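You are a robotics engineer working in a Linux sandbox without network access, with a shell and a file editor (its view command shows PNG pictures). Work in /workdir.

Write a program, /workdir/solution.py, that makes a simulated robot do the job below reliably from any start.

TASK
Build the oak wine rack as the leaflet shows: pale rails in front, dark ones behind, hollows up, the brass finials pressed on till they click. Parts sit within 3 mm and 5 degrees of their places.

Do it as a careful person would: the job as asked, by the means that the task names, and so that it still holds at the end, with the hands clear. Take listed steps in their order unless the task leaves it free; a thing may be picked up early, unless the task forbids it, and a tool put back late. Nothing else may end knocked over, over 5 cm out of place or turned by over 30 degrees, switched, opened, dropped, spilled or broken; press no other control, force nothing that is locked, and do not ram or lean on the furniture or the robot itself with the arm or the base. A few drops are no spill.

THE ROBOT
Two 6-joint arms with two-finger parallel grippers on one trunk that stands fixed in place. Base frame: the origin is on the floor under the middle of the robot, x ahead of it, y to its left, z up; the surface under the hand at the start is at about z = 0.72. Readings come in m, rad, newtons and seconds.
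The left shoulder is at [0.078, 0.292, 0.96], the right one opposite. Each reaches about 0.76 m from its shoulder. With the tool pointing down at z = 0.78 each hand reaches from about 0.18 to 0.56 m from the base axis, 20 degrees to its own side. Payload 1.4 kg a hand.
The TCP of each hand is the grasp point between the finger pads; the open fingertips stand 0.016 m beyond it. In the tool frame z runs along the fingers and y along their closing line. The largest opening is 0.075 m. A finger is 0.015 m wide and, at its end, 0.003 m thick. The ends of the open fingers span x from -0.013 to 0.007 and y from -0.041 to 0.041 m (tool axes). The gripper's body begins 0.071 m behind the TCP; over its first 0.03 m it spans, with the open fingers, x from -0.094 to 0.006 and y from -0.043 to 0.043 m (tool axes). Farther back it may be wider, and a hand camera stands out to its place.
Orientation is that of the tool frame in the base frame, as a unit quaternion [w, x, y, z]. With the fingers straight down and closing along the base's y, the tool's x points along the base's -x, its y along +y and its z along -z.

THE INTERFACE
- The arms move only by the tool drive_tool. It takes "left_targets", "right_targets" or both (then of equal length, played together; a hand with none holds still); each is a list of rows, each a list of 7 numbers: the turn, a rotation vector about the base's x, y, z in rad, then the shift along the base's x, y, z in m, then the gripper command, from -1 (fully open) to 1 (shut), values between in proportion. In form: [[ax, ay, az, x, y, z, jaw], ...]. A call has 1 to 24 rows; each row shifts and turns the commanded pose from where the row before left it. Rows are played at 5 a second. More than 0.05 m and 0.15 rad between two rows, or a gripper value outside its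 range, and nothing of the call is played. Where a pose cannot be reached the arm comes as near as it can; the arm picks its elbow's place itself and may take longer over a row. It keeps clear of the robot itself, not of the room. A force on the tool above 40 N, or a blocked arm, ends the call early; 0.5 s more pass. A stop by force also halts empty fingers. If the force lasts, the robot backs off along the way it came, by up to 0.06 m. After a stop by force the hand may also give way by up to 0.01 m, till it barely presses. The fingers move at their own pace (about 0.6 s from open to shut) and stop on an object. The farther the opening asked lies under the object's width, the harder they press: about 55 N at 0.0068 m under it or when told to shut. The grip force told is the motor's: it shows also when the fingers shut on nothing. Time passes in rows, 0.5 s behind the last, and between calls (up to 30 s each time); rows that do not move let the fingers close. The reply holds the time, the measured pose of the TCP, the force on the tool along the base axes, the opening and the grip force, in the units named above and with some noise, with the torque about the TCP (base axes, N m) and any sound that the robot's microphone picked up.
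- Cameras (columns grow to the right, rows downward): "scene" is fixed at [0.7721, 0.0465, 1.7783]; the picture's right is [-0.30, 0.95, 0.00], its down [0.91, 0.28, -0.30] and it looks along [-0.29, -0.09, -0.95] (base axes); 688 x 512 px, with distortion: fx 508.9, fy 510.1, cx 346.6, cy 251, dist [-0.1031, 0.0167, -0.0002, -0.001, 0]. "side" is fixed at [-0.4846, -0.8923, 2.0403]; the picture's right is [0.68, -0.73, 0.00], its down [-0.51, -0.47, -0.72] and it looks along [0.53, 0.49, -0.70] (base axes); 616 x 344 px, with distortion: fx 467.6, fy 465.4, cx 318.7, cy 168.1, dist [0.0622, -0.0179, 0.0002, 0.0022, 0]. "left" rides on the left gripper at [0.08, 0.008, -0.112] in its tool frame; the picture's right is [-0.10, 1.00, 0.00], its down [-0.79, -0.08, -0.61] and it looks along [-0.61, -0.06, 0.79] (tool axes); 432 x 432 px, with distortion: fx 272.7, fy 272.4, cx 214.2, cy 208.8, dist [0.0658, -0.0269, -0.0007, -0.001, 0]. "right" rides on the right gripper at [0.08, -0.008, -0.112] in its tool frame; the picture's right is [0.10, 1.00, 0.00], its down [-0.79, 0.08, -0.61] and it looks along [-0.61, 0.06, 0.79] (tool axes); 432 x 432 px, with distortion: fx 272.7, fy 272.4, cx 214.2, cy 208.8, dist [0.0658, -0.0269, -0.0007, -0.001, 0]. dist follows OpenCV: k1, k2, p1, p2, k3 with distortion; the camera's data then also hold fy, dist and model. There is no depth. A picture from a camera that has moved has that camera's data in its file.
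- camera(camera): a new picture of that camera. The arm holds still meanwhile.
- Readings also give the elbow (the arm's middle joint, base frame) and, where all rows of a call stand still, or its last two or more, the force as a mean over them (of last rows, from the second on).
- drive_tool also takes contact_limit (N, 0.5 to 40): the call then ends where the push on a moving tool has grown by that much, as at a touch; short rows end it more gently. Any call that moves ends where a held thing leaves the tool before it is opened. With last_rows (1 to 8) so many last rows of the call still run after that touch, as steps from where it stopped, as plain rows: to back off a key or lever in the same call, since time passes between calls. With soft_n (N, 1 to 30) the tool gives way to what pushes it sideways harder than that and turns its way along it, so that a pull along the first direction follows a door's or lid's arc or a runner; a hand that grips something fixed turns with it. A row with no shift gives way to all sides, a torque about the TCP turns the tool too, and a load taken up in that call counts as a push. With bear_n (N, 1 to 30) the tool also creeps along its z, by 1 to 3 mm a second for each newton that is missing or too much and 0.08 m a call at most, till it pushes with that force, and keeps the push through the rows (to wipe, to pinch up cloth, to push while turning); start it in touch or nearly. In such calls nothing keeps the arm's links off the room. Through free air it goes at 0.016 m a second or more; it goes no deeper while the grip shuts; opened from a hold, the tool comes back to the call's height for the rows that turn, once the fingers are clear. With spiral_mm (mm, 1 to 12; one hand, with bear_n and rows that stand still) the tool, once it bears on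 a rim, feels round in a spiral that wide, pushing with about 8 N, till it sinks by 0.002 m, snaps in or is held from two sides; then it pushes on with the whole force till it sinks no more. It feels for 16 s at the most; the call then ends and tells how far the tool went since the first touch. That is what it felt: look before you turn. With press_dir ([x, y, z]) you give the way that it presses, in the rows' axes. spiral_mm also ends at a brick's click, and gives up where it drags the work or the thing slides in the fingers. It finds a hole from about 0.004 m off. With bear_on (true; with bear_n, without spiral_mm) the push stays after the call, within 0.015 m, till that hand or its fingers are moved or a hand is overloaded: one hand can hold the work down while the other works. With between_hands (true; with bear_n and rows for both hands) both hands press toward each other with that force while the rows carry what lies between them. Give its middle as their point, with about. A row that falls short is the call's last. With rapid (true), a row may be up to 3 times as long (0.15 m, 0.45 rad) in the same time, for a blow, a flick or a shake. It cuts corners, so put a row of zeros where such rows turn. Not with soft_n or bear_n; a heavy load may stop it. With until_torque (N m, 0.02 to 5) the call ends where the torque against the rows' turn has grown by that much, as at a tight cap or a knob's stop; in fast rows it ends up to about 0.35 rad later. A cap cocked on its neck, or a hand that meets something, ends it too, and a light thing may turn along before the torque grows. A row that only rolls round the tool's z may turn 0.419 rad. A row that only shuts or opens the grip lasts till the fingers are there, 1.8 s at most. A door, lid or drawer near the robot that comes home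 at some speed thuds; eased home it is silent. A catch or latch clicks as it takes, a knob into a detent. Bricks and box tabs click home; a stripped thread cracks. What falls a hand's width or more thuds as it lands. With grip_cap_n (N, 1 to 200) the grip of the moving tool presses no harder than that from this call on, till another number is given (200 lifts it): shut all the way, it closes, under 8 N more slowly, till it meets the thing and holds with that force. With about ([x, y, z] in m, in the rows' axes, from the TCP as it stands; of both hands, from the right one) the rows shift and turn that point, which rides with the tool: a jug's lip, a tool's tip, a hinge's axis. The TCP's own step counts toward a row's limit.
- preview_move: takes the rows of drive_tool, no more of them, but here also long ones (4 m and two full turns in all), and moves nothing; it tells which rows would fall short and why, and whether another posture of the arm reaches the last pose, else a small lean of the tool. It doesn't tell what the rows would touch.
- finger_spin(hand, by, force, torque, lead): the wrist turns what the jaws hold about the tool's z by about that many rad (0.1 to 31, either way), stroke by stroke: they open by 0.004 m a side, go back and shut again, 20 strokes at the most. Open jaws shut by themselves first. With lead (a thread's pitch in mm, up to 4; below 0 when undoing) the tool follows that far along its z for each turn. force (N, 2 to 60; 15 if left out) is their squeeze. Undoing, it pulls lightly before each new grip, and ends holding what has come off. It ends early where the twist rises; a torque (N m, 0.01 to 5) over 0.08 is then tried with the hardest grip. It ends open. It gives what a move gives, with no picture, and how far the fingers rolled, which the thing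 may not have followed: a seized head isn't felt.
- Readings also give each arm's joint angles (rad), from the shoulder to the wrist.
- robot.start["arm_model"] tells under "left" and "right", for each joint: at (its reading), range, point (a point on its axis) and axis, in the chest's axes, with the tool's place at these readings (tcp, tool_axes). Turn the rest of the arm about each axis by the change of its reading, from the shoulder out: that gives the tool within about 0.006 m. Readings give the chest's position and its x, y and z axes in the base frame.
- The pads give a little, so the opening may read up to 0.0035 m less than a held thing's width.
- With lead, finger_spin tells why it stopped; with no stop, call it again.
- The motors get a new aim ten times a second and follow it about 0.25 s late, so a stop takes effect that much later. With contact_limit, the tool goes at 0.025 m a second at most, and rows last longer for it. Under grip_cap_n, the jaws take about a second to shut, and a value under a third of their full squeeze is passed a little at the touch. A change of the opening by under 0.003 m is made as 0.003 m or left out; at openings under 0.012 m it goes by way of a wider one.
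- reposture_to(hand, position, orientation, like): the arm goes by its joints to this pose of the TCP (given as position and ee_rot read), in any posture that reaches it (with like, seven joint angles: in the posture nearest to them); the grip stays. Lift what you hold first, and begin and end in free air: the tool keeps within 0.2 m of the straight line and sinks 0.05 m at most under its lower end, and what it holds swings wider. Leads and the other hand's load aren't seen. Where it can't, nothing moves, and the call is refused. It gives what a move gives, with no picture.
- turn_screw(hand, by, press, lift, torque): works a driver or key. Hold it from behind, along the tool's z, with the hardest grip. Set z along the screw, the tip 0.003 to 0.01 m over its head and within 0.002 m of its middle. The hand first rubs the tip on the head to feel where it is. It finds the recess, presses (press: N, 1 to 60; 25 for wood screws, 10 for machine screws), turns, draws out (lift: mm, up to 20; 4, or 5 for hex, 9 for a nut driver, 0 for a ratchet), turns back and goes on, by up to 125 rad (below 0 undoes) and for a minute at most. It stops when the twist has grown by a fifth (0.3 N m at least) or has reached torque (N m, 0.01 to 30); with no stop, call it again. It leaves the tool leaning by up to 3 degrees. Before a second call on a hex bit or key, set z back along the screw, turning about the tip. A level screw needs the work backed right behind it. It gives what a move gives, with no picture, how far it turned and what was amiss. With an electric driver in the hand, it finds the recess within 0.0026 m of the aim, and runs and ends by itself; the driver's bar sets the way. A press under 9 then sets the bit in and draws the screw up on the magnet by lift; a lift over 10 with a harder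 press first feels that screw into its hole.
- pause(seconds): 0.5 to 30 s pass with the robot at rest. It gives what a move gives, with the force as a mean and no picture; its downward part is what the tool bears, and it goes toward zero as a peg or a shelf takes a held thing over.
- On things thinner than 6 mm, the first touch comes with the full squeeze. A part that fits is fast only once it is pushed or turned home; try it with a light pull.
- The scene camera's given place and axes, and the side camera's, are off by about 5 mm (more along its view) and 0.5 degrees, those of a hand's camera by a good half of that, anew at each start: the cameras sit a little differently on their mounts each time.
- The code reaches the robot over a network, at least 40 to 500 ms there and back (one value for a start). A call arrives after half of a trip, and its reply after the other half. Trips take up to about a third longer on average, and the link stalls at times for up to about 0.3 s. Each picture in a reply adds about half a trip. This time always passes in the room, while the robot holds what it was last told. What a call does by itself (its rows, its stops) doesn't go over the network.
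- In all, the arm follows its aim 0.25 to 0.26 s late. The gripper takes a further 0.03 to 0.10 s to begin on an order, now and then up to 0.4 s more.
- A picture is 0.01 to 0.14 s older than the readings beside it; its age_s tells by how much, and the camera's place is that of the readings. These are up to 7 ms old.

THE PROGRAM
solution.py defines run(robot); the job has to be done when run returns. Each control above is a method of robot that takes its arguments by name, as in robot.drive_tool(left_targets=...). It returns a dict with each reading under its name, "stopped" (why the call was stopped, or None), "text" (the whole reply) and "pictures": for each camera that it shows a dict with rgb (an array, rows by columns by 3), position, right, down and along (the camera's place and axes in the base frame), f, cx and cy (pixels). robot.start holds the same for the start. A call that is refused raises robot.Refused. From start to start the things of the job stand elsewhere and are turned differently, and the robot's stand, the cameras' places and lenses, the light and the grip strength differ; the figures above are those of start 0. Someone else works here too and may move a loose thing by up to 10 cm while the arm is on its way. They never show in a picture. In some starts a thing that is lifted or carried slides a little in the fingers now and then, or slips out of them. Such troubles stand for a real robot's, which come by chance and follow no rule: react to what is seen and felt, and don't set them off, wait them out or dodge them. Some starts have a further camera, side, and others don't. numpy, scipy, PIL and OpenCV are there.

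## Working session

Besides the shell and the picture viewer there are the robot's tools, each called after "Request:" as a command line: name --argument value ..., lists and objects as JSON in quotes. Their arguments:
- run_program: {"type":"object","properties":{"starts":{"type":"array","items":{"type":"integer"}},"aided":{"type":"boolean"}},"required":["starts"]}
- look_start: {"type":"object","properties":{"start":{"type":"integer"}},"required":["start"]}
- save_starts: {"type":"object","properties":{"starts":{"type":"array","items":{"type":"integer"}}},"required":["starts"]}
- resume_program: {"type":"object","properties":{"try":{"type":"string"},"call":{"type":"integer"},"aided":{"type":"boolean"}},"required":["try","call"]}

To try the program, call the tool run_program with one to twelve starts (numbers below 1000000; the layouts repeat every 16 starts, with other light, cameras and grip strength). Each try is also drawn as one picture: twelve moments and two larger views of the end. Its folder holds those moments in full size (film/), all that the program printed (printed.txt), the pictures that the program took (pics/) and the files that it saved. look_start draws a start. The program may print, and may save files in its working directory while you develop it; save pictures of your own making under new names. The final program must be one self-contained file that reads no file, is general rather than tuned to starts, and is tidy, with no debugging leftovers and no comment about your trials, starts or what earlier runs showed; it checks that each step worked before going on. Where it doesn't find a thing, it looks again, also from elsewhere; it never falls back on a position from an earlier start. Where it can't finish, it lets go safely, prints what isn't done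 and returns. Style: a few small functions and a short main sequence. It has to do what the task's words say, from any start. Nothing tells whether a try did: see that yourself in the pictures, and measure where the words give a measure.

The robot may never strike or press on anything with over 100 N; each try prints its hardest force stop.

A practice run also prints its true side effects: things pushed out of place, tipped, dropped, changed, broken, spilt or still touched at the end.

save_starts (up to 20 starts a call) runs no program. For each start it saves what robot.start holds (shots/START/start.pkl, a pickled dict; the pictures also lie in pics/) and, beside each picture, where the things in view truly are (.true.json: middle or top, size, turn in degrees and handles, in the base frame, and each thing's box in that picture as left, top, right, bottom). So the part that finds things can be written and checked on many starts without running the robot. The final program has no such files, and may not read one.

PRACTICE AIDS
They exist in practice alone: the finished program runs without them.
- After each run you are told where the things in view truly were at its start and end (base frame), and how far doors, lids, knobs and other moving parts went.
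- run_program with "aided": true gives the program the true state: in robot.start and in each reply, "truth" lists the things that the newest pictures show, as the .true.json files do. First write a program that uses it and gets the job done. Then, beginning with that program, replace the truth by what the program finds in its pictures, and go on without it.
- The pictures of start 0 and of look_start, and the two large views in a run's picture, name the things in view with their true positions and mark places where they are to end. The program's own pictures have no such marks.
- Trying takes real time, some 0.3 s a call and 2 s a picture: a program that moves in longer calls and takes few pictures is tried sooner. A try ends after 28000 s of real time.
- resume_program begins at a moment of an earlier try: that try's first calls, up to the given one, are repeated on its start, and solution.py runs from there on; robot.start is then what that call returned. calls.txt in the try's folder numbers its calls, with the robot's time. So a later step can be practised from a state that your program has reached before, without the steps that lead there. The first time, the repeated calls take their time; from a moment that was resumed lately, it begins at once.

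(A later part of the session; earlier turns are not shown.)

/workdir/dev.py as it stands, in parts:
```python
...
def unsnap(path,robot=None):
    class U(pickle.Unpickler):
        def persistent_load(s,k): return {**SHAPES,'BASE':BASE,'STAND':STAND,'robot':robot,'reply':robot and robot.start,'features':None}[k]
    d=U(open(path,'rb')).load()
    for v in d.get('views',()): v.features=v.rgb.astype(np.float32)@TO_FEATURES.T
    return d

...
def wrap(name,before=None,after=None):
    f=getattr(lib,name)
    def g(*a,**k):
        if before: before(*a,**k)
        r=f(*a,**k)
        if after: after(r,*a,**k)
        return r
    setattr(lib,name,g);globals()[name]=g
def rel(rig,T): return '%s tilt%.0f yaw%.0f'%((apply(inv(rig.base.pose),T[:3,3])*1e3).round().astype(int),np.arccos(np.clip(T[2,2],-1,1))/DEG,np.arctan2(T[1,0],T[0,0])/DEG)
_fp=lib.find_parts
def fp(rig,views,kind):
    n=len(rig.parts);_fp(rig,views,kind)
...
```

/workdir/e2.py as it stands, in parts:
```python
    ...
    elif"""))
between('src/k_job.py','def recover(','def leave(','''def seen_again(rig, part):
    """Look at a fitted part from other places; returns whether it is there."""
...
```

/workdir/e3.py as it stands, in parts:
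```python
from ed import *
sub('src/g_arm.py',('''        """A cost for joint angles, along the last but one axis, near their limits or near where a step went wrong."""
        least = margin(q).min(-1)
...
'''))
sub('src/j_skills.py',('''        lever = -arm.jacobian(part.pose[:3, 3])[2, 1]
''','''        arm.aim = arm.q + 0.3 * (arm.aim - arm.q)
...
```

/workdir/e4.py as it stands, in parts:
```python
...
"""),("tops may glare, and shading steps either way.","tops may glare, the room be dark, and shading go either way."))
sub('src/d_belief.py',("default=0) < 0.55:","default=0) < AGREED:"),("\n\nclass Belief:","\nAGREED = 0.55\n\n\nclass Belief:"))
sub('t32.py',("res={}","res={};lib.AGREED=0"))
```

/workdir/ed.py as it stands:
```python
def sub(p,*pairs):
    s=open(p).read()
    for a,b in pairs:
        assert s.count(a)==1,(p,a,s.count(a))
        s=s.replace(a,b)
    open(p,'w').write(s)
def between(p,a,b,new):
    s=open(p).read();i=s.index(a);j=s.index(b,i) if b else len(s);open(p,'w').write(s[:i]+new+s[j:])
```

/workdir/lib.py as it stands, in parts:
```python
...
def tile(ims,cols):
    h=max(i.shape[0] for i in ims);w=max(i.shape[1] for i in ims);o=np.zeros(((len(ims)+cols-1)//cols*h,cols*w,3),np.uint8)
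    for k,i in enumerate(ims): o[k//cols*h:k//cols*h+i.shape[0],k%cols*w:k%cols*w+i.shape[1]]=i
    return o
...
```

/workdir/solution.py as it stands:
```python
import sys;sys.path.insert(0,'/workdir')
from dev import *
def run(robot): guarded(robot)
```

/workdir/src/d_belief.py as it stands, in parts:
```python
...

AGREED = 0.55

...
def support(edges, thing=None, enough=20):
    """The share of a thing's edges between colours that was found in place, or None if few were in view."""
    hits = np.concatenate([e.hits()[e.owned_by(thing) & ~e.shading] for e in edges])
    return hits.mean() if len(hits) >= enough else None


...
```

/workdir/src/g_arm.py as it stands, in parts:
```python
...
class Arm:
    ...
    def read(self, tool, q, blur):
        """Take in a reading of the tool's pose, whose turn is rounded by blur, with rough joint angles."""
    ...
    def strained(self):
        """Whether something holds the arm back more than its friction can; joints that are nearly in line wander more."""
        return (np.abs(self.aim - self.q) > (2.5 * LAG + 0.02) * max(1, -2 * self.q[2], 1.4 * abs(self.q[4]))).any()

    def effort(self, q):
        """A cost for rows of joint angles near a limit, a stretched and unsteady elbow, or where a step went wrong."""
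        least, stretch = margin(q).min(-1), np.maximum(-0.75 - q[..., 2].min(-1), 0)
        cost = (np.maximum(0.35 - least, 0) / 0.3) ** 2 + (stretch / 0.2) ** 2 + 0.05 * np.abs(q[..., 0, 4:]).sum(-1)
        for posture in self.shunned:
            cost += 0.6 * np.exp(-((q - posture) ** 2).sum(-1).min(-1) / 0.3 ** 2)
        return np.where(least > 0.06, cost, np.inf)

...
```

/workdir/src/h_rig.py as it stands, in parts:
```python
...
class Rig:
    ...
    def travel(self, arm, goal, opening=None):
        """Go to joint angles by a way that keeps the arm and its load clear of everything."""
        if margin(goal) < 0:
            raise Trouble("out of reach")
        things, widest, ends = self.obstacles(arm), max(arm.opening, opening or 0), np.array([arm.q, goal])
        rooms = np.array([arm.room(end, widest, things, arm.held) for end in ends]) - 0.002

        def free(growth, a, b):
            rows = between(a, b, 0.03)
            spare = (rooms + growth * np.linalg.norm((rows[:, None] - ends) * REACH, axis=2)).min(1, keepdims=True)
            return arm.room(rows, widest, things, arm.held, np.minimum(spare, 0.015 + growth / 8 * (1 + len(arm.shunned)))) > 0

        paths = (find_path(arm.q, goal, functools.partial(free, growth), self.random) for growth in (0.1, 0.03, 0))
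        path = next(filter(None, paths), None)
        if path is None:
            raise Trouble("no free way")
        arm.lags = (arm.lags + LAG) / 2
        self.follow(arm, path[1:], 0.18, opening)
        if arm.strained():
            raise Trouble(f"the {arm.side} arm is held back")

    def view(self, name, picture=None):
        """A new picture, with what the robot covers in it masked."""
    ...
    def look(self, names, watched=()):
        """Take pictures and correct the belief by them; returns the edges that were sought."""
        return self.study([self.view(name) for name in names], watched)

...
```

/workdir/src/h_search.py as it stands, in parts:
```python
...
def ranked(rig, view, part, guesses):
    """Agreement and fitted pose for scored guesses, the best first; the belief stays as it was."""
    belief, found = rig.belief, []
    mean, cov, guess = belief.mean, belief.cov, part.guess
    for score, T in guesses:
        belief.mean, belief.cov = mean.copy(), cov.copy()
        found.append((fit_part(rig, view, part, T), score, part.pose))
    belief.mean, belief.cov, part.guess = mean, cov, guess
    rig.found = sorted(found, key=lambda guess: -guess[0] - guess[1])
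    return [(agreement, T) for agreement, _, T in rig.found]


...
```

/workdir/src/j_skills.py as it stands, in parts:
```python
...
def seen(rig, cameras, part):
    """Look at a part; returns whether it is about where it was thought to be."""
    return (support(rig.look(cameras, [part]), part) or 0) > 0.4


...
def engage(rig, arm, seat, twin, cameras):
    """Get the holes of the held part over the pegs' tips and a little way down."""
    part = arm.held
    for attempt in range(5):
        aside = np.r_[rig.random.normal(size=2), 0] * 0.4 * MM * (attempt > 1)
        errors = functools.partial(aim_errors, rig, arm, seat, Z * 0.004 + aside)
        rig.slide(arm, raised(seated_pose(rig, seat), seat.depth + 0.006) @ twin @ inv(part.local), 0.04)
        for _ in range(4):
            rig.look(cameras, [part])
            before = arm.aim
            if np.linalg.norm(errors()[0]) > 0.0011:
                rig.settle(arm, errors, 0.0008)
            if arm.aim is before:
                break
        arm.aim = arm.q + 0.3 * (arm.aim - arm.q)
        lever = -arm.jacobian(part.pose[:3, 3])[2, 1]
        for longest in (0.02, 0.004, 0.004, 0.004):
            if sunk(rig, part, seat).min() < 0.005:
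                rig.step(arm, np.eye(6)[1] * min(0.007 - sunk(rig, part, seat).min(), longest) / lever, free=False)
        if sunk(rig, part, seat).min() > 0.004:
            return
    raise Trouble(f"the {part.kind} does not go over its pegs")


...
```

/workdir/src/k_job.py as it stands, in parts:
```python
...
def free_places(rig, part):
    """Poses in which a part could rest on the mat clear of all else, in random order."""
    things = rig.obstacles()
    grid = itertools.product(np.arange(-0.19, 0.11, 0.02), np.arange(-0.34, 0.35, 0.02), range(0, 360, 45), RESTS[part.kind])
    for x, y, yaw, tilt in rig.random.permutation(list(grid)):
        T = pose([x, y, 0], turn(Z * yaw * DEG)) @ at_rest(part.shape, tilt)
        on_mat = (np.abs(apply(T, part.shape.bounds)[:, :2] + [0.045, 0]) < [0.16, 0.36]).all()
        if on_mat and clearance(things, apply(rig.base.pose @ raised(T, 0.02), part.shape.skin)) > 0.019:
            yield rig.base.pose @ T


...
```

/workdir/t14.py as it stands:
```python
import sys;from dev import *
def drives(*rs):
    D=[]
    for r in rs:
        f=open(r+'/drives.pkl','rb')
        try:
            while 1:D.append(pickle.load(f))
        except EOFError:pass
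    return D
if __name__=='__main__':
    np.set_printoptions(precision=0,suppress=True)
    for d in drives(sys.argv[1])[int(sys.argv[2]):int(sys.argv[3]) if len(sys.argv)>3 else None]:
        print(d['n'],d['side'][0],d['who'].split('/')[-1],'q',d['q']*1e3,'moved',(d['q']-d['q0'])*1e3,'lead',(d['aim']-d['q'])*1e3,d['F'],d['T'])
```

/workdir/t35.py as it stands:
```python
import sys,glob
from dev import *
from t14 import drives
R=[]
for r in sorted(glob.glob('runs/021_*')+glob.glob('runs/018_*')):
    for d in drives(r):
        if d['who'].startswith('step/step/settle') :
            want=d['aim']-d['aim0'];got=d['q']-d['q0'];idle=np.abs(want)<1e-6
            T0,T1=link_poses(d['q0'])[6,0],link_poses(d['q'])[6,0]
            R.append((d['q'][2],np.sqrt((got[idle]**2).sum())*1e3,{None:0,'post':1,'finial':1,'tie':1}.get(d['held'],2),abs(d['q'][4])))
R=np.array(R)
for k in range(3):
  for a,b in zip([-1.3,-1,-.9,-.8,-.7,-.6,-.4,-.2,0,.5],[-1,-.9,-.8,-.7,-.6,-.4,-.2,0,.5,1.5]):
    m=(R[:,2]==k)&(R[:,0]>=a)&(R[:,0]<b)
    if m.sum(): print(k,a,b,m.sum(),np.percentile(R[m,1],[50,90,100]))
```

```bash
cd /workdir && python3 - <<'E'
from dev import *
from t14 import drives
import collections
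print(collections.Counter(d['who'] for d in drives('runs/021_start18')).most_common(12))
E
sed -i "s#startswith('step/step/settle')#startswith('step/settle')#" t35.py; python3 t35.py
```

```text
[('step/settle/settle', 122), ('slide/slide/close_in', 48), ('pick/g/fetch', 42), ('step/engage/place', 41), ('travel/travel/park', 33), ('travel/travel/watch', 30), ('travel/travel/pick', 21), ('slide/slide/pick', 21), ('travel/travel/place', 21), ('slide/slide/engage', 21), ('slide/slide/place', 21), ('place/g/deliver', 20)]
0 -0.9 -0.8 14 [ 6.85 16.5  24.32]
0 -0.8 -0.7 18 [ 3.79 10.92 16.92]
0 -0.7 -0.6 23 [ 3.96 10.2  31.22]
0 -0.6 -0.4 31 [ 4.31 10.53 15.37]
0 -0.4 -0.2 24 [ 2.29  9.04 16.46]
0 -0.2 0 28 [ 3.36 10.18 13.87]
0 0 0.5 59 [ 3.04  7.3  16.41]
0 0.5 1.5 169 [ 4.02  8.36 17.14]
1 -1.3 -1 1 [3.78 3.78 3.78]
1 -1 -0.9 1 [2.75 2.75 2.75]
1 -0.9 -0.8 17 [ 8.18 16.5  48.77]
1 -0.8 -0.7 21 [ 8.22 19.45 24.11]
1 -0.7 -0.6 82 [ 4.69 11.9  20.56]
1 -0.6 -0.4 183 [ 3.26  9.98 24.38]
1 -0.4 -0.2 106 [ 2.79  8.03 13.47]
1 -0.2 0 82 [ 2.66  7.29 17.14]
1 0 0.5 154 [ 2.47  6.38 37.23]
1 0.5 1.5 55 [ 2.85  7.2  13.72]
2 -1.3 -1 6 [16.59 80.04 90.39]
2 -1 -0.9 40 [10.71 17.44 29.25]
2 -0.9 -0.8 43 [ 6.31 13.79 20.7 ]
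2 -0.8 -0.7 48 [ 5.1  18.29 26.51]
2 -0.7 -0.6 94 [ 4.35 13.73 25.3 ]
2 -0.6 -0.4 124 [ 3.11  9.36 33.08]
2 -0.4 -0.2 112 [ 2.71  8.52 15.18]
2 -0.2 0 60 [ 2.47  7.67 18.49]
2 0 0.5 9 [3.41 6.78 8.03]
```

```bash
cd /workdir && python3 - <<'E'
from ed import *
sub('src/g_arm.py',("np.maximum(-0.75 - q[..., 2].min(-1), 0)","np.maximum(-0.7 - q[..., 2].min(-1), 0)"),("(stretch / 0.2) ** 2","(stretch / 0.18) ** 2"))
sub('src/d_belief.py',("AGREED = 0.55","AGREED = 0.5"))
sub('src/j_skills.py',('''    """Look at a part; returns whether it is about where it was thought to be."""
    return (support(rig.look(cameras, [part]), part) or 0) > 0.4''','''    """Look at a part; returns whether it is about where it was thought to be, or hidden in the fingers."""
    share = support(rig.look(cameras, [part]), part)
    return bool(part.carrier) if share is None else share > 0.35'''),
('''        arm.aim = arm.q + 0.3 * (arm.aim - arm.q)
''','''        if arm.strained():
            break
        arm.aim = arm.q + 0.3 * (arm.aim - arm.q)
'''))
E
cat dry.py; (OMP_NUM_THREADS=1 nohup python3 dry.py x 2 13 > v/dry_a.txt 2>&1 &) ; ls runs/021_start46/pics | tail -5; ls runs/021_start46 | head -30
```

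```text
# dry run of the planner with a perfect fake robot
import os;os.environ['OMP_NUM_THREADS']='1'
import lib
from lib import *
class Fake: pass
def desc(h):
    T=h.grip.tool;return '%s p%s z%s y%s c%.2f s%d'%(h.arm.side[0],(T[:3,3]*1e3).round().astype(int),T[:3,2].round(1),T[:3,1].round(1),h.cost,h.short*1e3)
def fdrive(self,arm,aims,opening=None,rest=2,rapid=False):
    if opening is not None: arm.opening=max(opening,arm.grip.width if arm.held else 0)
Rig.drive=fdrive
def ffollow(self,arm,path,speed,opening=None):
    arm.q=arm.aim=np.array(path[-1]);fdrive(self,arm,None,opening);INFO.append(len(path)) if speed>0.1 and len(path)>1 else 0
Rig.follow=ffollow
Rig.look=lambda *a,**k:None
lib.seen=lambda *a:True
lib.push_down=lambda rig,*a:setattr(rig,'snapped',True)
lib.take_stock=lambda *a:True
_pp=lib.pressing_pose
def fpp(rig,point):
    arm,tool=_pp(rig,point);q=arm.joints_for(tool);g=jacobian(arm.links(q)[:,0],point)[2]/STIFFNESS;INFO.append('press %s give %s z%s'%(arm.side[0],(g*1e3).round().astype(int),tool[:3,2].round(1))+(' WEAK' if np.abs(g).sum()>0.024 else ''));return arm,tool
lib.pressing_pose=fpp
def fgrasp(rig,part,hold):
    part.reset(inv(hold.grip.tool),spread(0,0),hold.arm);hold.arm.held,hold.arm.grip=part,hold.grip;hold.arm.opening=hold.grip.width
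    INFO.append('G '+desc(hold))
lib.grasp=fgrasp
lib.engage=lambda rig,arm,seat,twin,cams:(rig.slide(arm,raised(seated_pose(rig,seat),seat.depth+0.006)@twin@inv(arm.held.local)),INFO.append('cams%d'%len(cams)))
Rig.settle_at=lambda *a:0
_place=lib.place
def fplace(rig,seat,hold): INFO.append('P c%.2f s%d J3 %.2f'%(hold.cost,hold.short*1e3,hold.arm.joints_for(seated_pose(rig,seat)@hold.tool)[2]));return _place(rig,seat,hold)
lib.place=fplace
_pd=lib.put_down
def fpd(rig,arm,*a): INFO.append('PUTDOWN');_pd(rig,arm,*a)
lib.put_down=fpd
def make(s,lying=None):
    r=Fake();r.start=pickle.load(open(f'shots/{s}/start.pkl','rb'));rig=Rig(r);O=origin(s)
    rig.base.reset(pose(O),spread(0,0))
    for k,T in nominal(O):
        p=next(p for p in rig.lost if p.kind==k);rig.lost.remove(p);rig.parts.append(p)
        if k=='finial' and lying is not None and lying: T=pose(T[:3,3]-Z*0.004,turn(Z*lying.pop())@turn(X*np.pi/2))
        p.reset(T,spread(0,0))
    rig.fixtures.append(Thing('s',SURROUNDINGS,pose(O)));return rig,O
if __name__=='__main__':
  for s in map(int,sys.argv[2:]):
    rig,O=make(s,list(np.random.default_rng(s).uniform(0,6.28,4)) if 'l' in sys.argv[1] else None);print('==',s,O);INFO=[]
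    for a in rig.arms: park(rig,a)
    for i,seat in enumerate(rig.seats):
        INFO=[];t0=time.time();rig.snapped=False
        try:
            if 'f' in sys.argv[1] and seat.kind!='finial' or 'd' in sys.argv[1] and seat.kind!='dark rail': raise KeyError
            for _ in range(3):
                if not seat.part: work_on(rig,seat)
        except Trouble as t: INFO.append('TROUBLE '+str(t))
        except KeyError: INFO=None
        if not seat.part:
            held=[a.held for a in rig.arms if a.held];p=held[0] if held else loose(rig,seat.kind)[0];p.reset(seated_pose(rig,seat),spread(0,0));seat.part=p
            for a in rig.arms: a.held=None;a.q=a.aim=PARKED*[a.sign,1,1,1,a.sign,a.sign]
        if INFO is not None and ('v' in sys.argv[1] or 'TROUBLE' in str(INFO) or 'cams1' in INFO or str(INFO).count('G ')>1 or 'WEAK' in str(INFO) or 'J3 -0.9' in str(INFO) or 'J3 -1' in str(INFO)): print(i,seat.kind,seat.pegs,*INFO,'%.0fs'%(time.time()-t0),flush=True)
850_left.png
853_right.json
853_right.png
861_right.json
861_right.png
call101.pkl
call113.pkl
call132.pkl
call145.pkl
call164.pkl
call176.pkl
call199.pkl
call21.pkl
call213.pkl
call232.pkl
call244.pkl
call288.pkl
call299.pkl
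call32.pkl
call324.pkl
call336.pkl
call351.pkl
call364.pkl
call382.pkl
call395.pkl
call414.pkl
call428.pkl
call447.pkl
call459.pkl
call476.pkl
call504.pkl
call516.pkl
call536.pkl
call549.pkl
call579.pkl
```

```bash
cd /workdir && ls runs/021_start46/pics/*scene.png | tail -2; f=$(ls runs/021_start46/pics/*scene.png | tail -1); ls runs/021_start46/film | head -20; grep -n 'pick\|look#' runs/021_start46/log.txt | tail -42 | cut -c1-90 | grep -A3 pick | tail -12; cat mont.py
```

```text
runs/021_start46/pics/794_scene.png
runs/021_start46/pics/813_scene.png
00_0s.png
01_74s.png
02_115s.png
03_242s.png
04_424s.png
05_591s.png
06_692s.png
07_890s.png
08_1040s.png
09_1223s.png
10_1300s.png
11_1438s.png
674: look#188 ['right'] [0.88] r d[ 0.02 -0.03  0.17  0.15  0.94 -0.21] | finial 0.73 d[-0
678: look#189 ['right'] [0.91] r d[ 0.35 -0.6  -0.88 -2.11  0.91 -0.88] | finial 0.75 d[ 0
--
714:- pick [-205 -301   11] tilt90 yaw-19 r p[-12   0  -1] z[1. 0. 0.] y[-0. -0. -1.] c0.4
716: look#199 ['right'] [0.6] r d[0. 0. 0. 0. 0. 0.] | finial 0.54 d[0. 0. 0. 0. 0. 0.] 
718: look#200 ['right'] [0.68] r d[ 0.07  0.34 -0.24  1.34 -0.43 -2.14] | finial 0.56 d[-0
724: look#201 ['right'] [0.72] r d[ 0.08  0.01 -0.36 -0.64 -0.8   1.83] | finial 0.68 d[ 0
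--
732:- pick [-110 -280   11] tilt90 yaw-72 r p[9 0 0] z[-1.   0.  -0.1] y[-0. -1. -0.] c0.4
734: look#204 ['right'] [0.77] r d[ 0.66  0.65 -0.67  2.34 -2.12 -1.36] | finial 0.6 d[-3.
736: look#205 ['right'] [0.84] r d[-0.04 -0.09 -0.05 -0.17  0.26  0.4 ] | finial 0.88 d[ 0
742: look#206 ['right'] [0.85] r d[-0.16 -0.11 -0.51 -0.51  0.77  0.94] | finial 0.79 d[  
import sys,cv2,numpy as np
# mont.py out cols scale files...
out,cols,sc=sys.argv[1],int(sys.argv[2]),float(sys.argv[3])
ims=[]
for f in sys.argv[4:]:
    im=cv2.imread(f); im=cv2.resize(im,None,fx=sc,fy=sc,interpolation=cv2.INTER_CUBIC if sc>1 else cv2.INTER_AREA)
    cv2.putText(im,f.split('/')[-1][:-4],(4,14),0,0.5,(0,0,255),1); ims.append(im)
h=max(i.shape[0] for i in ims);w=max(i.shape[1] for i in ims)
rows=(len(ims)+cols-1)//cols
o=np.zeros((rows*h,cols*w,3),np.uint8)
for k,i in enumerate(ims): o[k//cols*h:k//cols*h+i.shape[0],k%cols*w:k%cols*w+i.shape[1]]=i
cv2.imwrite(out,o)
```

```bash
cd /workdir && grep -n 'look#.*scene' runs/021_start46/log.txt | tail -1 | cut -c1-60; python3 - <<'E'
from dev import *
ims=[]
for n in (198,199,203):
    d=unsnap('runs/021_start46/s/%03d.pkl'%n)
    v=d['views'][0];ims.append(cv2.resize(v.rgb[...,::-1],None,fx=1.5 if v.rgb.shape[1]<500 else 1.27,fy=1.5 if v.rgb.shape[1]<500 else 1.27,interpolation=cv2.INTER_CUBIC))
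cv2.imwrite('v/a.jpg',tile(ims[:2],2))
E
```

```text
731: look#203 ['scene'] [0.79]
```

View /workdir/v/a.jpg

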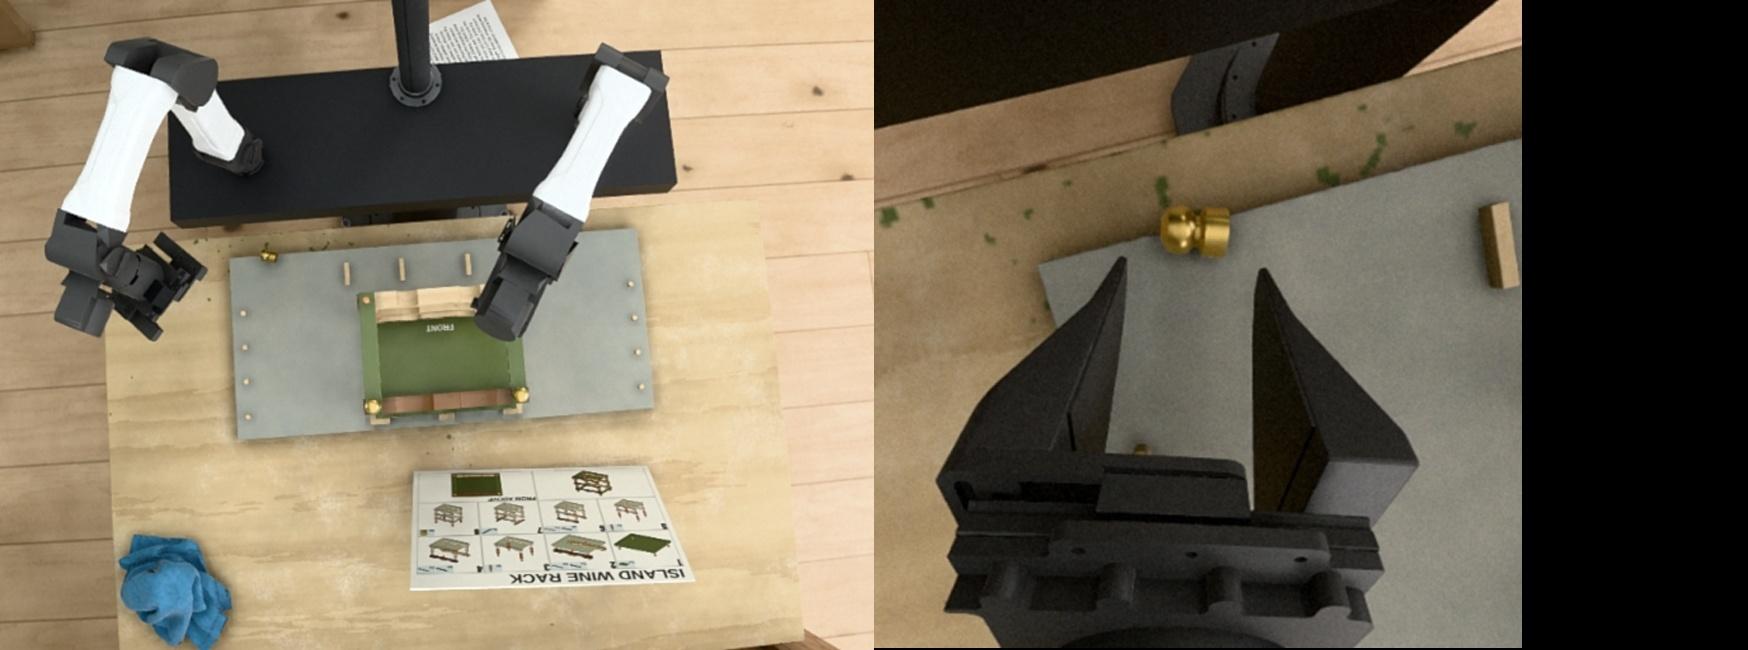

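```bash
cd /workdir && python3 - <<'E'
from ed import *
sub('src/k_job.py',("< [0.16, 0.36]).all()","< [0.16, 0.335]).all()"))
E
grep -H 'RECOVER\|LOSE\|HEARD.*thud\|STOP' runs/01[1-9]_*/log.txt runs/021_*/log.txt | grep -v 'blocked\|gone over\|get round' | cut -c6-190 | head -50; cat v/dry_a.txt | cut -c1-300
```

```text
014_start14/log.txt:  LOSE tie [-163 -110   13] tilt0 yaw90
014_start14/log.txt:- RECOVER the tie is not seen where it should be call 545
014_start14/log.txt:  LOSE tie [-163 -111   13] tilt0 yaw90
014_start14/log.txt:- RECOVER the tie is not seen where it should be call 554
014_start14/log.txt:  LOSE tie [-163 -110   13] tilt0 yaw90
014_start2/log.txt:  LOSE post [ -45 -352   34] tilt0 yaw-0
014_start2/log.txt:  LOSE tie [-163  110   13] tilt0 yaw90
014_start2/log.txt:- RECOVER no tie can be brought to its place call 576
014_start2/log.txt:- RECOVER no tie can be brought to its place call 579
014_start2/log.txt:- RECOVER no tie can be brought to its place call 580
014_start2/log.txt:- RECOVER no tie can be brought to its place call 581
014_start2/log.txt:- RECOVER no tie can be brought to its place call 582
018_start2/log.txt:- RECOVER the finial is not seen where it should be call 777
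018_start2/log.txt:  LOSE finial [ 81 109 249] tilt0 yaw-15
018_start2/log.txt:- RECOVER the finial does not go over its pegs call 873
018_start2/log.txt:- RECOVER the finial does not go over its pegs call 920
018_start2/log.txt:- RECOVER the finial does not go over its pegs call 965
018_start9/log.txt:- RECOVER the dark rail does not go over its pegs call 309
021_start18/log.txt:   STOP drive_tool stopped in row 7 (left hand): the held thing left the tool; the commanded pose is now the measured one call 679
021_start18/log.txt:- RECOVER stopped in row 7 (left hand): the held thing left the tool; the commanded pose is now the measured one call 680
021_start18/log.txt:  LOSE finial [-182  246   57] tilt0 yaw129
021_start29/log.txt:  LOSE post [  11 -335   34] tilt0 yaw0
021_start32/log.txt:  LOSE post [ -47 -335   34] tilt0 yaw0
021_start33/log.txt:  LOSE pale rail [-243   89   -6] tilt90 yaw90
021_start33/log.txt:- RECOVER left hand out of reach, approached as far as the arm can call 672
021_start36/log.txt:- RECOVER the left arm is held back call 342
021_start39/log.txt:- RECOVER the finial is not seen where it should be call 681
021_start39/log.txt:- RECOVER the finial is not seen where it should be call 715
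021_start39/log.txt:- RECOVER the finial is not seen where it should be call 747
== 2 [0.57 0.01 0.74]
0 dark rail [0, 1] 2 G r p[90  0  9] z[-0.8  0.  -0.6] y[-0. -1. -0.] c0.25 s0 3 2 G l p[ 0 -4  4] z[ 0.5  0.6 -0.6] y[0.  0.7 0.7] c0.83 s0 P c0.73 s30 J3 -0.32 2 cams2 9s
```

```bash
cd /workdir && python3 - <<'E'
from ed import *
sub('src/h_search.py',('''    rig.found = sorted(found, key=lambda guess: -guess[0] - guess[1])
    return [(agreement, T) for agreement, _, T in rig.found]
''','''    return [(agreement, T) for agreement, _, T in sorted(found, key=lambda guess: -guess[0] - guess[1])]
'''))
sub('dev.py',("_fp=lib.find_parts\n","wrap('ranked',None,lambda r,rig,*a:setattr(rig,'found',[(a,0,T) for a,T in r]))\n_fp=lib.find_parts\n"))
E
cat > build.py <<'E'
import glob
parts=[open(f).read().strip('\n') for f in sorted(glob.glob('/workdir/src/*.py'))]
open('/workdir/solution.py','w').write('\n\n\n'.join(parts)+'\n')
E
python3 build.py; python3 -c "import solution"; wc solution.py; awk 'length>120' solution.py | wc -l; python3 -m pyflakes solution.py; which black yapf autopep8 ruff flake8; cat v/dry_a.txt | cut -c1-300
```

```text
 1886 11976 91923 solution.py
63
== 2 [0.57 0.01 0.74]
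0 dark rail [0, 1] 2 G r p[90  0  9] z[-0.8  0.  -0.6] y[-0. -1. -0.] c0.25 s0 3 2 G l p[ 0 -4  4] z[ 0.5  0.6 -0.6] y[0.  0.7 0.7] c0.83 s0 P c0.73 s30 J3 -0.32 2 cams2 9s
6 dark rail [0, 1] 4 G r p[90  0  9] z[-0.8  0.  -0.6] y[-0. -1. -0.] c0.26 s0 3 2 G l p[ 0 -4  4] z[ 0.5  0.6 -0.6] y[0.  0.7 0.7] c0.17 s0 P c0.07 s0 J3 -0.35 2 cams2 9s
python3.13: No module named pyflakes
which: no black in (/usr/local/sbin:/usr/local/bin:/usr/sbin:/usr/bin:/sbin:/bin)
which: no yapf in (/usr/local/sbin:/usr/local/bin:/usr/sbin:/usr/bin:/sbin:/bin)
which: no autopep8 in (/usr/local/sbin:/usr/local/bin:/usr/sbin:/usr/bin:/sbin:/bin)
which: no ruff in (/usr/local/sbin:/usr/local/bin:/usr/sbin:/usr/bin:/sbin:/bin)
which: no flake8 in (/usr/local/sbin:/usr/local/bin:/usr/sbin:/usr/bin:/sbin:/bin)
```

```bash
cd /workdir && awk 'length>120 {print FILENAME":"FNR":"$0}' src/*.py | sed 's#src/##'
```

```text
b_shapes.py:76:            return self.centre + self.radius * unit(np.array([d for d in itertools.product((-1, 0, 1), repeat=3) if any(d)]))
c_vision.py:57:                points = apply(T, solid.outline(apply(inv(T), self.pose[:3, 3]))[0][::12] if is_ball else solid.hull_points())
c_vision.py:68:        return np.exp(-0.5 * (((tint - TINTS[colour][0]) / TINTS[colour][1]) ** 2).sum(-1)).astype(np.float32) * self.free
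c_vision.py:82:        rows = [thing.shape.edges_from(apply(inv(thing.pose), eye)) if only in (None, thing) else beads([]) for thing in things]
c_vision.py:101:        plain = unit(np.where(shading[:, None], colour[0], lit[1] - lit[0]) @ TO_FEATURES.T) * np.where(shading, 0.7, 1)[:, None]
c_vision.py:103:        dim = np.where((index < 0)[..., None] & (colour != PALETTE["grey"]).any(-1).all(0)[:, None], PALETTE["black"], lit)
c_vision.py:118:        """How much of each step of colour is of an expected kind: tops may glare, the room be dark, and shading go either way."""
c_vision.py:187:        corners = np.array([[6.1, 0, 13.9], [6.1, 2.4, 13.9], [6.1, 7.2, -12.5], [6.1, 25.1, -56.1]]) * MM + Y * arm.opening / 2
c_vision.py:189:        rows = np.array([[*(a + (b - a) * share), *unit(b - a) * MM] for a, b, some in zip(corners, corners[1:], shares) for share in some])
d_belief.py:73:            total = sum(e.evidence(J, misfit - J @ (belief.mean - begun)) for e, J, misfit in zip(edges, slopes, misfits))
d_belief.py:113:        shares = [s for s in [support([e]) for e in edges] + [support(edges, thing) for thing in watched] if s is not None]
e_kit.py:14:        solids += [box((s * 101, s * 110), (-14, 14), (0, 8), "pale"), box((-14, 14), (s * 126, s * 135), (0, 8), "pale")]
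e_kit.py:27:    lips = [line(np.array([x, -12, 12]) * MM, np.array([x, 12, 12]) * MM) for s in (-1, 1) for x in (s * 48 - half, s * 48 + half)]
e_kit.py:35:    "post": Shape([rod((0, 0, -34), (0, 0, 34), 12, "oak", [rod((0, 0, -34), (0, 0, -14), 5.5)]), *peg(0, 0, 34, 76, "oak")]),
f_body.py:12:FINGER = [[(6.5, 0, 16), (-7, 0, 16), (6.5, 3, 16), (-7, 3, 16), (6.5, 0, -12), (-28, 0, -12), (6.5, 7.5, -12), (-28, 7.5, -12)],
f_body.py:49:    return np.stack([swing, shoulder, elbow, pitch - shoulder - elbow, yaw, np.arctan2(-side[..., 2], side[..., 1])], -1)
f_body.py:69:    fingers = [convex((np.array(piece) + [0, opening / 2, 0]) * [MM, s * MM, MM], "black") for piece in FINGER for s in (-1, 1)]
g_arm.py:30:        return (np.delete(reading, 2) - np.array([0, 0, 1, 0, 1, 0]) * np.pi / 2) * [-self.sign, 1, 1, 1, self.sign, -self.sign]
g_arm.py:76:        """Whether something holds the arm back more than its friction can; joints that are nearly in line wander more."""
g_arm.py:104:        shapes = [(shape, links[i]) for i, shape in LINK_SHAPES.items()] + [(jaw_shape(round(self.opening / MM)), links[6])]
g_arm.py:118:            centres = np.einsum("bnij,bj->nbi", links[ARM_BALLS[:, 0]], np.c_[ARM_BALLS[:, 1:4] * MM, np.ones(len(ARM_BALLS))])
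h_rig.py:30:        wish = start + (goal - start) * random.uniform(-0.1, 1.1) + random.normal(size=6) * (0.1 + k / 400) / REACH ** 0.5
h_rig.py:33:        tip = branch[-1] + (wish - branch[-1]) * min(1, random.uniform(0.1, 0.6) / np.linalg.norm((wish - branch[-1]) * REACH))
h_rig.py:45:        short.append(next(k for k in range(len(path) - 1, short[-1], -1) if k == short[-1] + 1 or free(path[short[-1]], path[k])))
h_rig.py:68:        self.cameras = {"scene": Frame(self.belief, View(robot.start["pictures"]["scene"]).pose, spread(6 * MM, 0.6 * DEG))}
h_rig.py:69:        self.fixtures = [Thing("stand", STAND, pose(robot.start["chest position"]), 0.01 * as_read, as_read) for as_read in (False, True)]
h_rig.py:71:        self.lost = [Frame(self.belief, pose(), RESTING, None, kind, SHAPES[kind]) for kind, count in COUNTS.items() for _ in range(count)]
h_rig.py:80:        parts = [part for part in self.parts if part not in but and (part.carrier is None or arm and part.carrier is not arm)]
h_rig.py:161:        return self.settle(arm, lambda: (gap(goal, arm.pose) * weights, arm.jacobian(arm.pose[:3, 3]) * weights[:, None]), tolerance)
h_rig.py:168:        self.order(self.robot.reposture_to, hand=arm.side, position=tool[:3, 3].tolist(), orientation=quaternion.tolist(),
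h_rig.py:182:            return arm.room(rows, widest, things, arm.held, np.minimum(spare, 0.015 + growth / 8 * (1 + len(arm.shunned)))) > 0
h_rig.py:211:        doubts = [(arm.drift, np.diag(DRIFT ** 2)) for arm in self.arms if any(view.camera is arm.camera for view in views)]
h_search.py:18:    cells = np.stack(np.meshgrid(np.arange(-0.4, 0.4, CELL), np.arange(-0.65, 0.65, CELL), [0], indexing="ij"), -1)[:, :, 0] + around
h_search.py:23:        image = view.sample(likeness, pixels.reshape(*cells.shape[:2], 2)) * view.shows(pixels, 0).reshape(cells.shape[:2])
h_search.py:37:    for _, T in scan(view, view.likeness("green"), points, np.arange(-60, 61, 2) * DEG, (0.5, 0, TABLE + 0.018), 0.15)[:3]:
h_search.py:83:    part.reset(T, spread([3 * MM, 3 * MM, 0.3 * MM], [0.003, 0.003, min(0.3, 4 * MM / np.abs(part.shape.bounds).max())]))
h_search.py:118:    ways = [(0, way) for tilt, angles in RESTS[part.kind].items() for way in spun(ground @ at_rest(shape, tilt), angles)]
i_plan.py:18:    """Grips that close along one line, turned about it in steps; the TCP is inset towards a face, or back from the point."""
i_plan.py:23:        grips.append(Grip(pose(place * MM, np.array([np.cross(flip * closing, z), flip * closing, z]).T), width * MM, cost, pickable))
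i_plan.py:29:        return [grip for z, back in ((8, 0), (22, 0), (15, 10)) for grip in grips_about(Y, -Z, (0, 0, z), 24, back=back, cost=back / 20)]
i_plan.py:31:        return [grip for back, cost in ((9.5, 0), (12, 0.3)) for grip in grips_about(Y, -Z, (0, 0, -1), 21, back=back, cost=cost)
i_plan.py:39:               for grip in grips_about(slant, np.cross(slant, X), (x, 0, 0), 34, 5, cost=abs(x) / 200 + 0.1, pickable=False)])
i_plan.py:98:    stages = np.stack([tools, backed(tools, 0.02), backed(tools, 0.045), raised(tools, rise / 2), raised(tools, rise)], 2)
i_plan.py:144:    takes = (Hold(taker, offer.grip, twin, offer.cost + offer.grip.cost) for offer in offers if offer.arm is taker for twin in twins(kind)[:4])
j_skills.py:23:    return seats + [Seat("tie", [k, k + 2], 2, 18 * MM) for k in (0, 1)] + [Seat("finial", [k], 2, 10 * MM) for k in range(4)]
j_skills.py:38:    return pose(tips.mean(0) - up * (seat.depth + SHAPES[seat.kind].bounds[0, 2]), np.array([np.cross(across, up), across, up]).T)
j_skills.py:74:    part.reset(local, spread([0.8 * MM, 0.4 * MM, 0.8 * MM], (np.array([0.6, 1, 0.6]) if grip.pickable else 1.5) * DEG), arm)
j_skills.py:116:        seen = (np.abs(x) < 0.7 * z) & (y > -0.7 * z) & (y < 0.05 * z) & (cast(things, eye[:3, 3], rays)[0] > far - 0.02)
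j_skills.py:124:    for far, around, above, roll in itertools.product((0.22, 0.28, 0.35), range(0, 360, 15), (20, 35, 50, 65), (-70, -35, 0, 35, 70)):
j_skills.py:205:    ahead = [thing for T in (tool(hold.short), backed(tool(hold.short), 0.045)) for thing in arm.bulk(arm.joints_for(T))]
k_job.py:3:SURROUNDINGS = Shape([box((-260, 600), (-900, 900), (-60, -18), "table"), box((195, 400), (-900, 900), (-18, 600), "table")])
k_job.py:25:        if part in rig.unchecked and view.shows(view.project(points)).mean() > 0.7 and np.linalg.norm(points.mean(0) - view.pose[:3, 3]) < 0.38:
k_job.py:51:        looks = [take_stock(rig, arm.side)] + [survey(rig, (x, y * arm.sign, 0), arm) for x, y in ((-0.05, 0.05), (-0.15, 0.27), (0, 0.27))]
k_job.py:80:    return [hold for arm in rig.arms for hold in holds(arm, part.kind, [grip for grip in grips if grip.pickable], place, 0.04, things)]
k_job.py:88:        picks += [(hold.cost + 0.5 * crossing, part, hold) for hold in picks_at(rig, part, part.pose, grips_of(part.kind))]
k_job.py:95:        passable = ((cost + meeting.cost, part, hold) for cost, part, hold in sorted(distinct.values(), key=lambda pick: pick[0])[:30]
k_job.py:96:                    if (meeting := find_meeting(rig, hold.arm, hold.grip, seat.kind, offers, rig.obstacles(but=[part]))))
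k_job.py:107:        meeting = None if own and own[0].cost < 1.5 else find_meeting(rig, arm, grip, seat.kind, offers, rig.obstacles())
k_job.py:111:            detours = [Hold(other, way, None, 0) for way in grips_of(seat.kind) if way.pickable and way.tool[2, 2] < -0.5]
k_job.py:123:    grid = itertools.product(np.arange(-0.19, 0.11, 0.02), np.arange(-0.34, 0.35, 0.02), range(0, 360, 45), RESTS[part.kind])
k_job.py:134:    grip, wanted = Grip(inv(part.local), arm.grip.width, 0, arm.grip.pickable), list({offer.grip: 0 for offer in offers})
k_job.py:135:    places = ((T, hold) for T in free_places(rig, part) for hold in holds(arm, part.kind, [grip], T, 0.04, things, (0, 0.005, 0.015, 0.03)))
k_job.py:136:    options = [(hold.cost - T[2, 2] + min((again.cost + through_cost(again, offers) for again in picks_at(rig, part, T, wanted)), default=9), T, hold)
```

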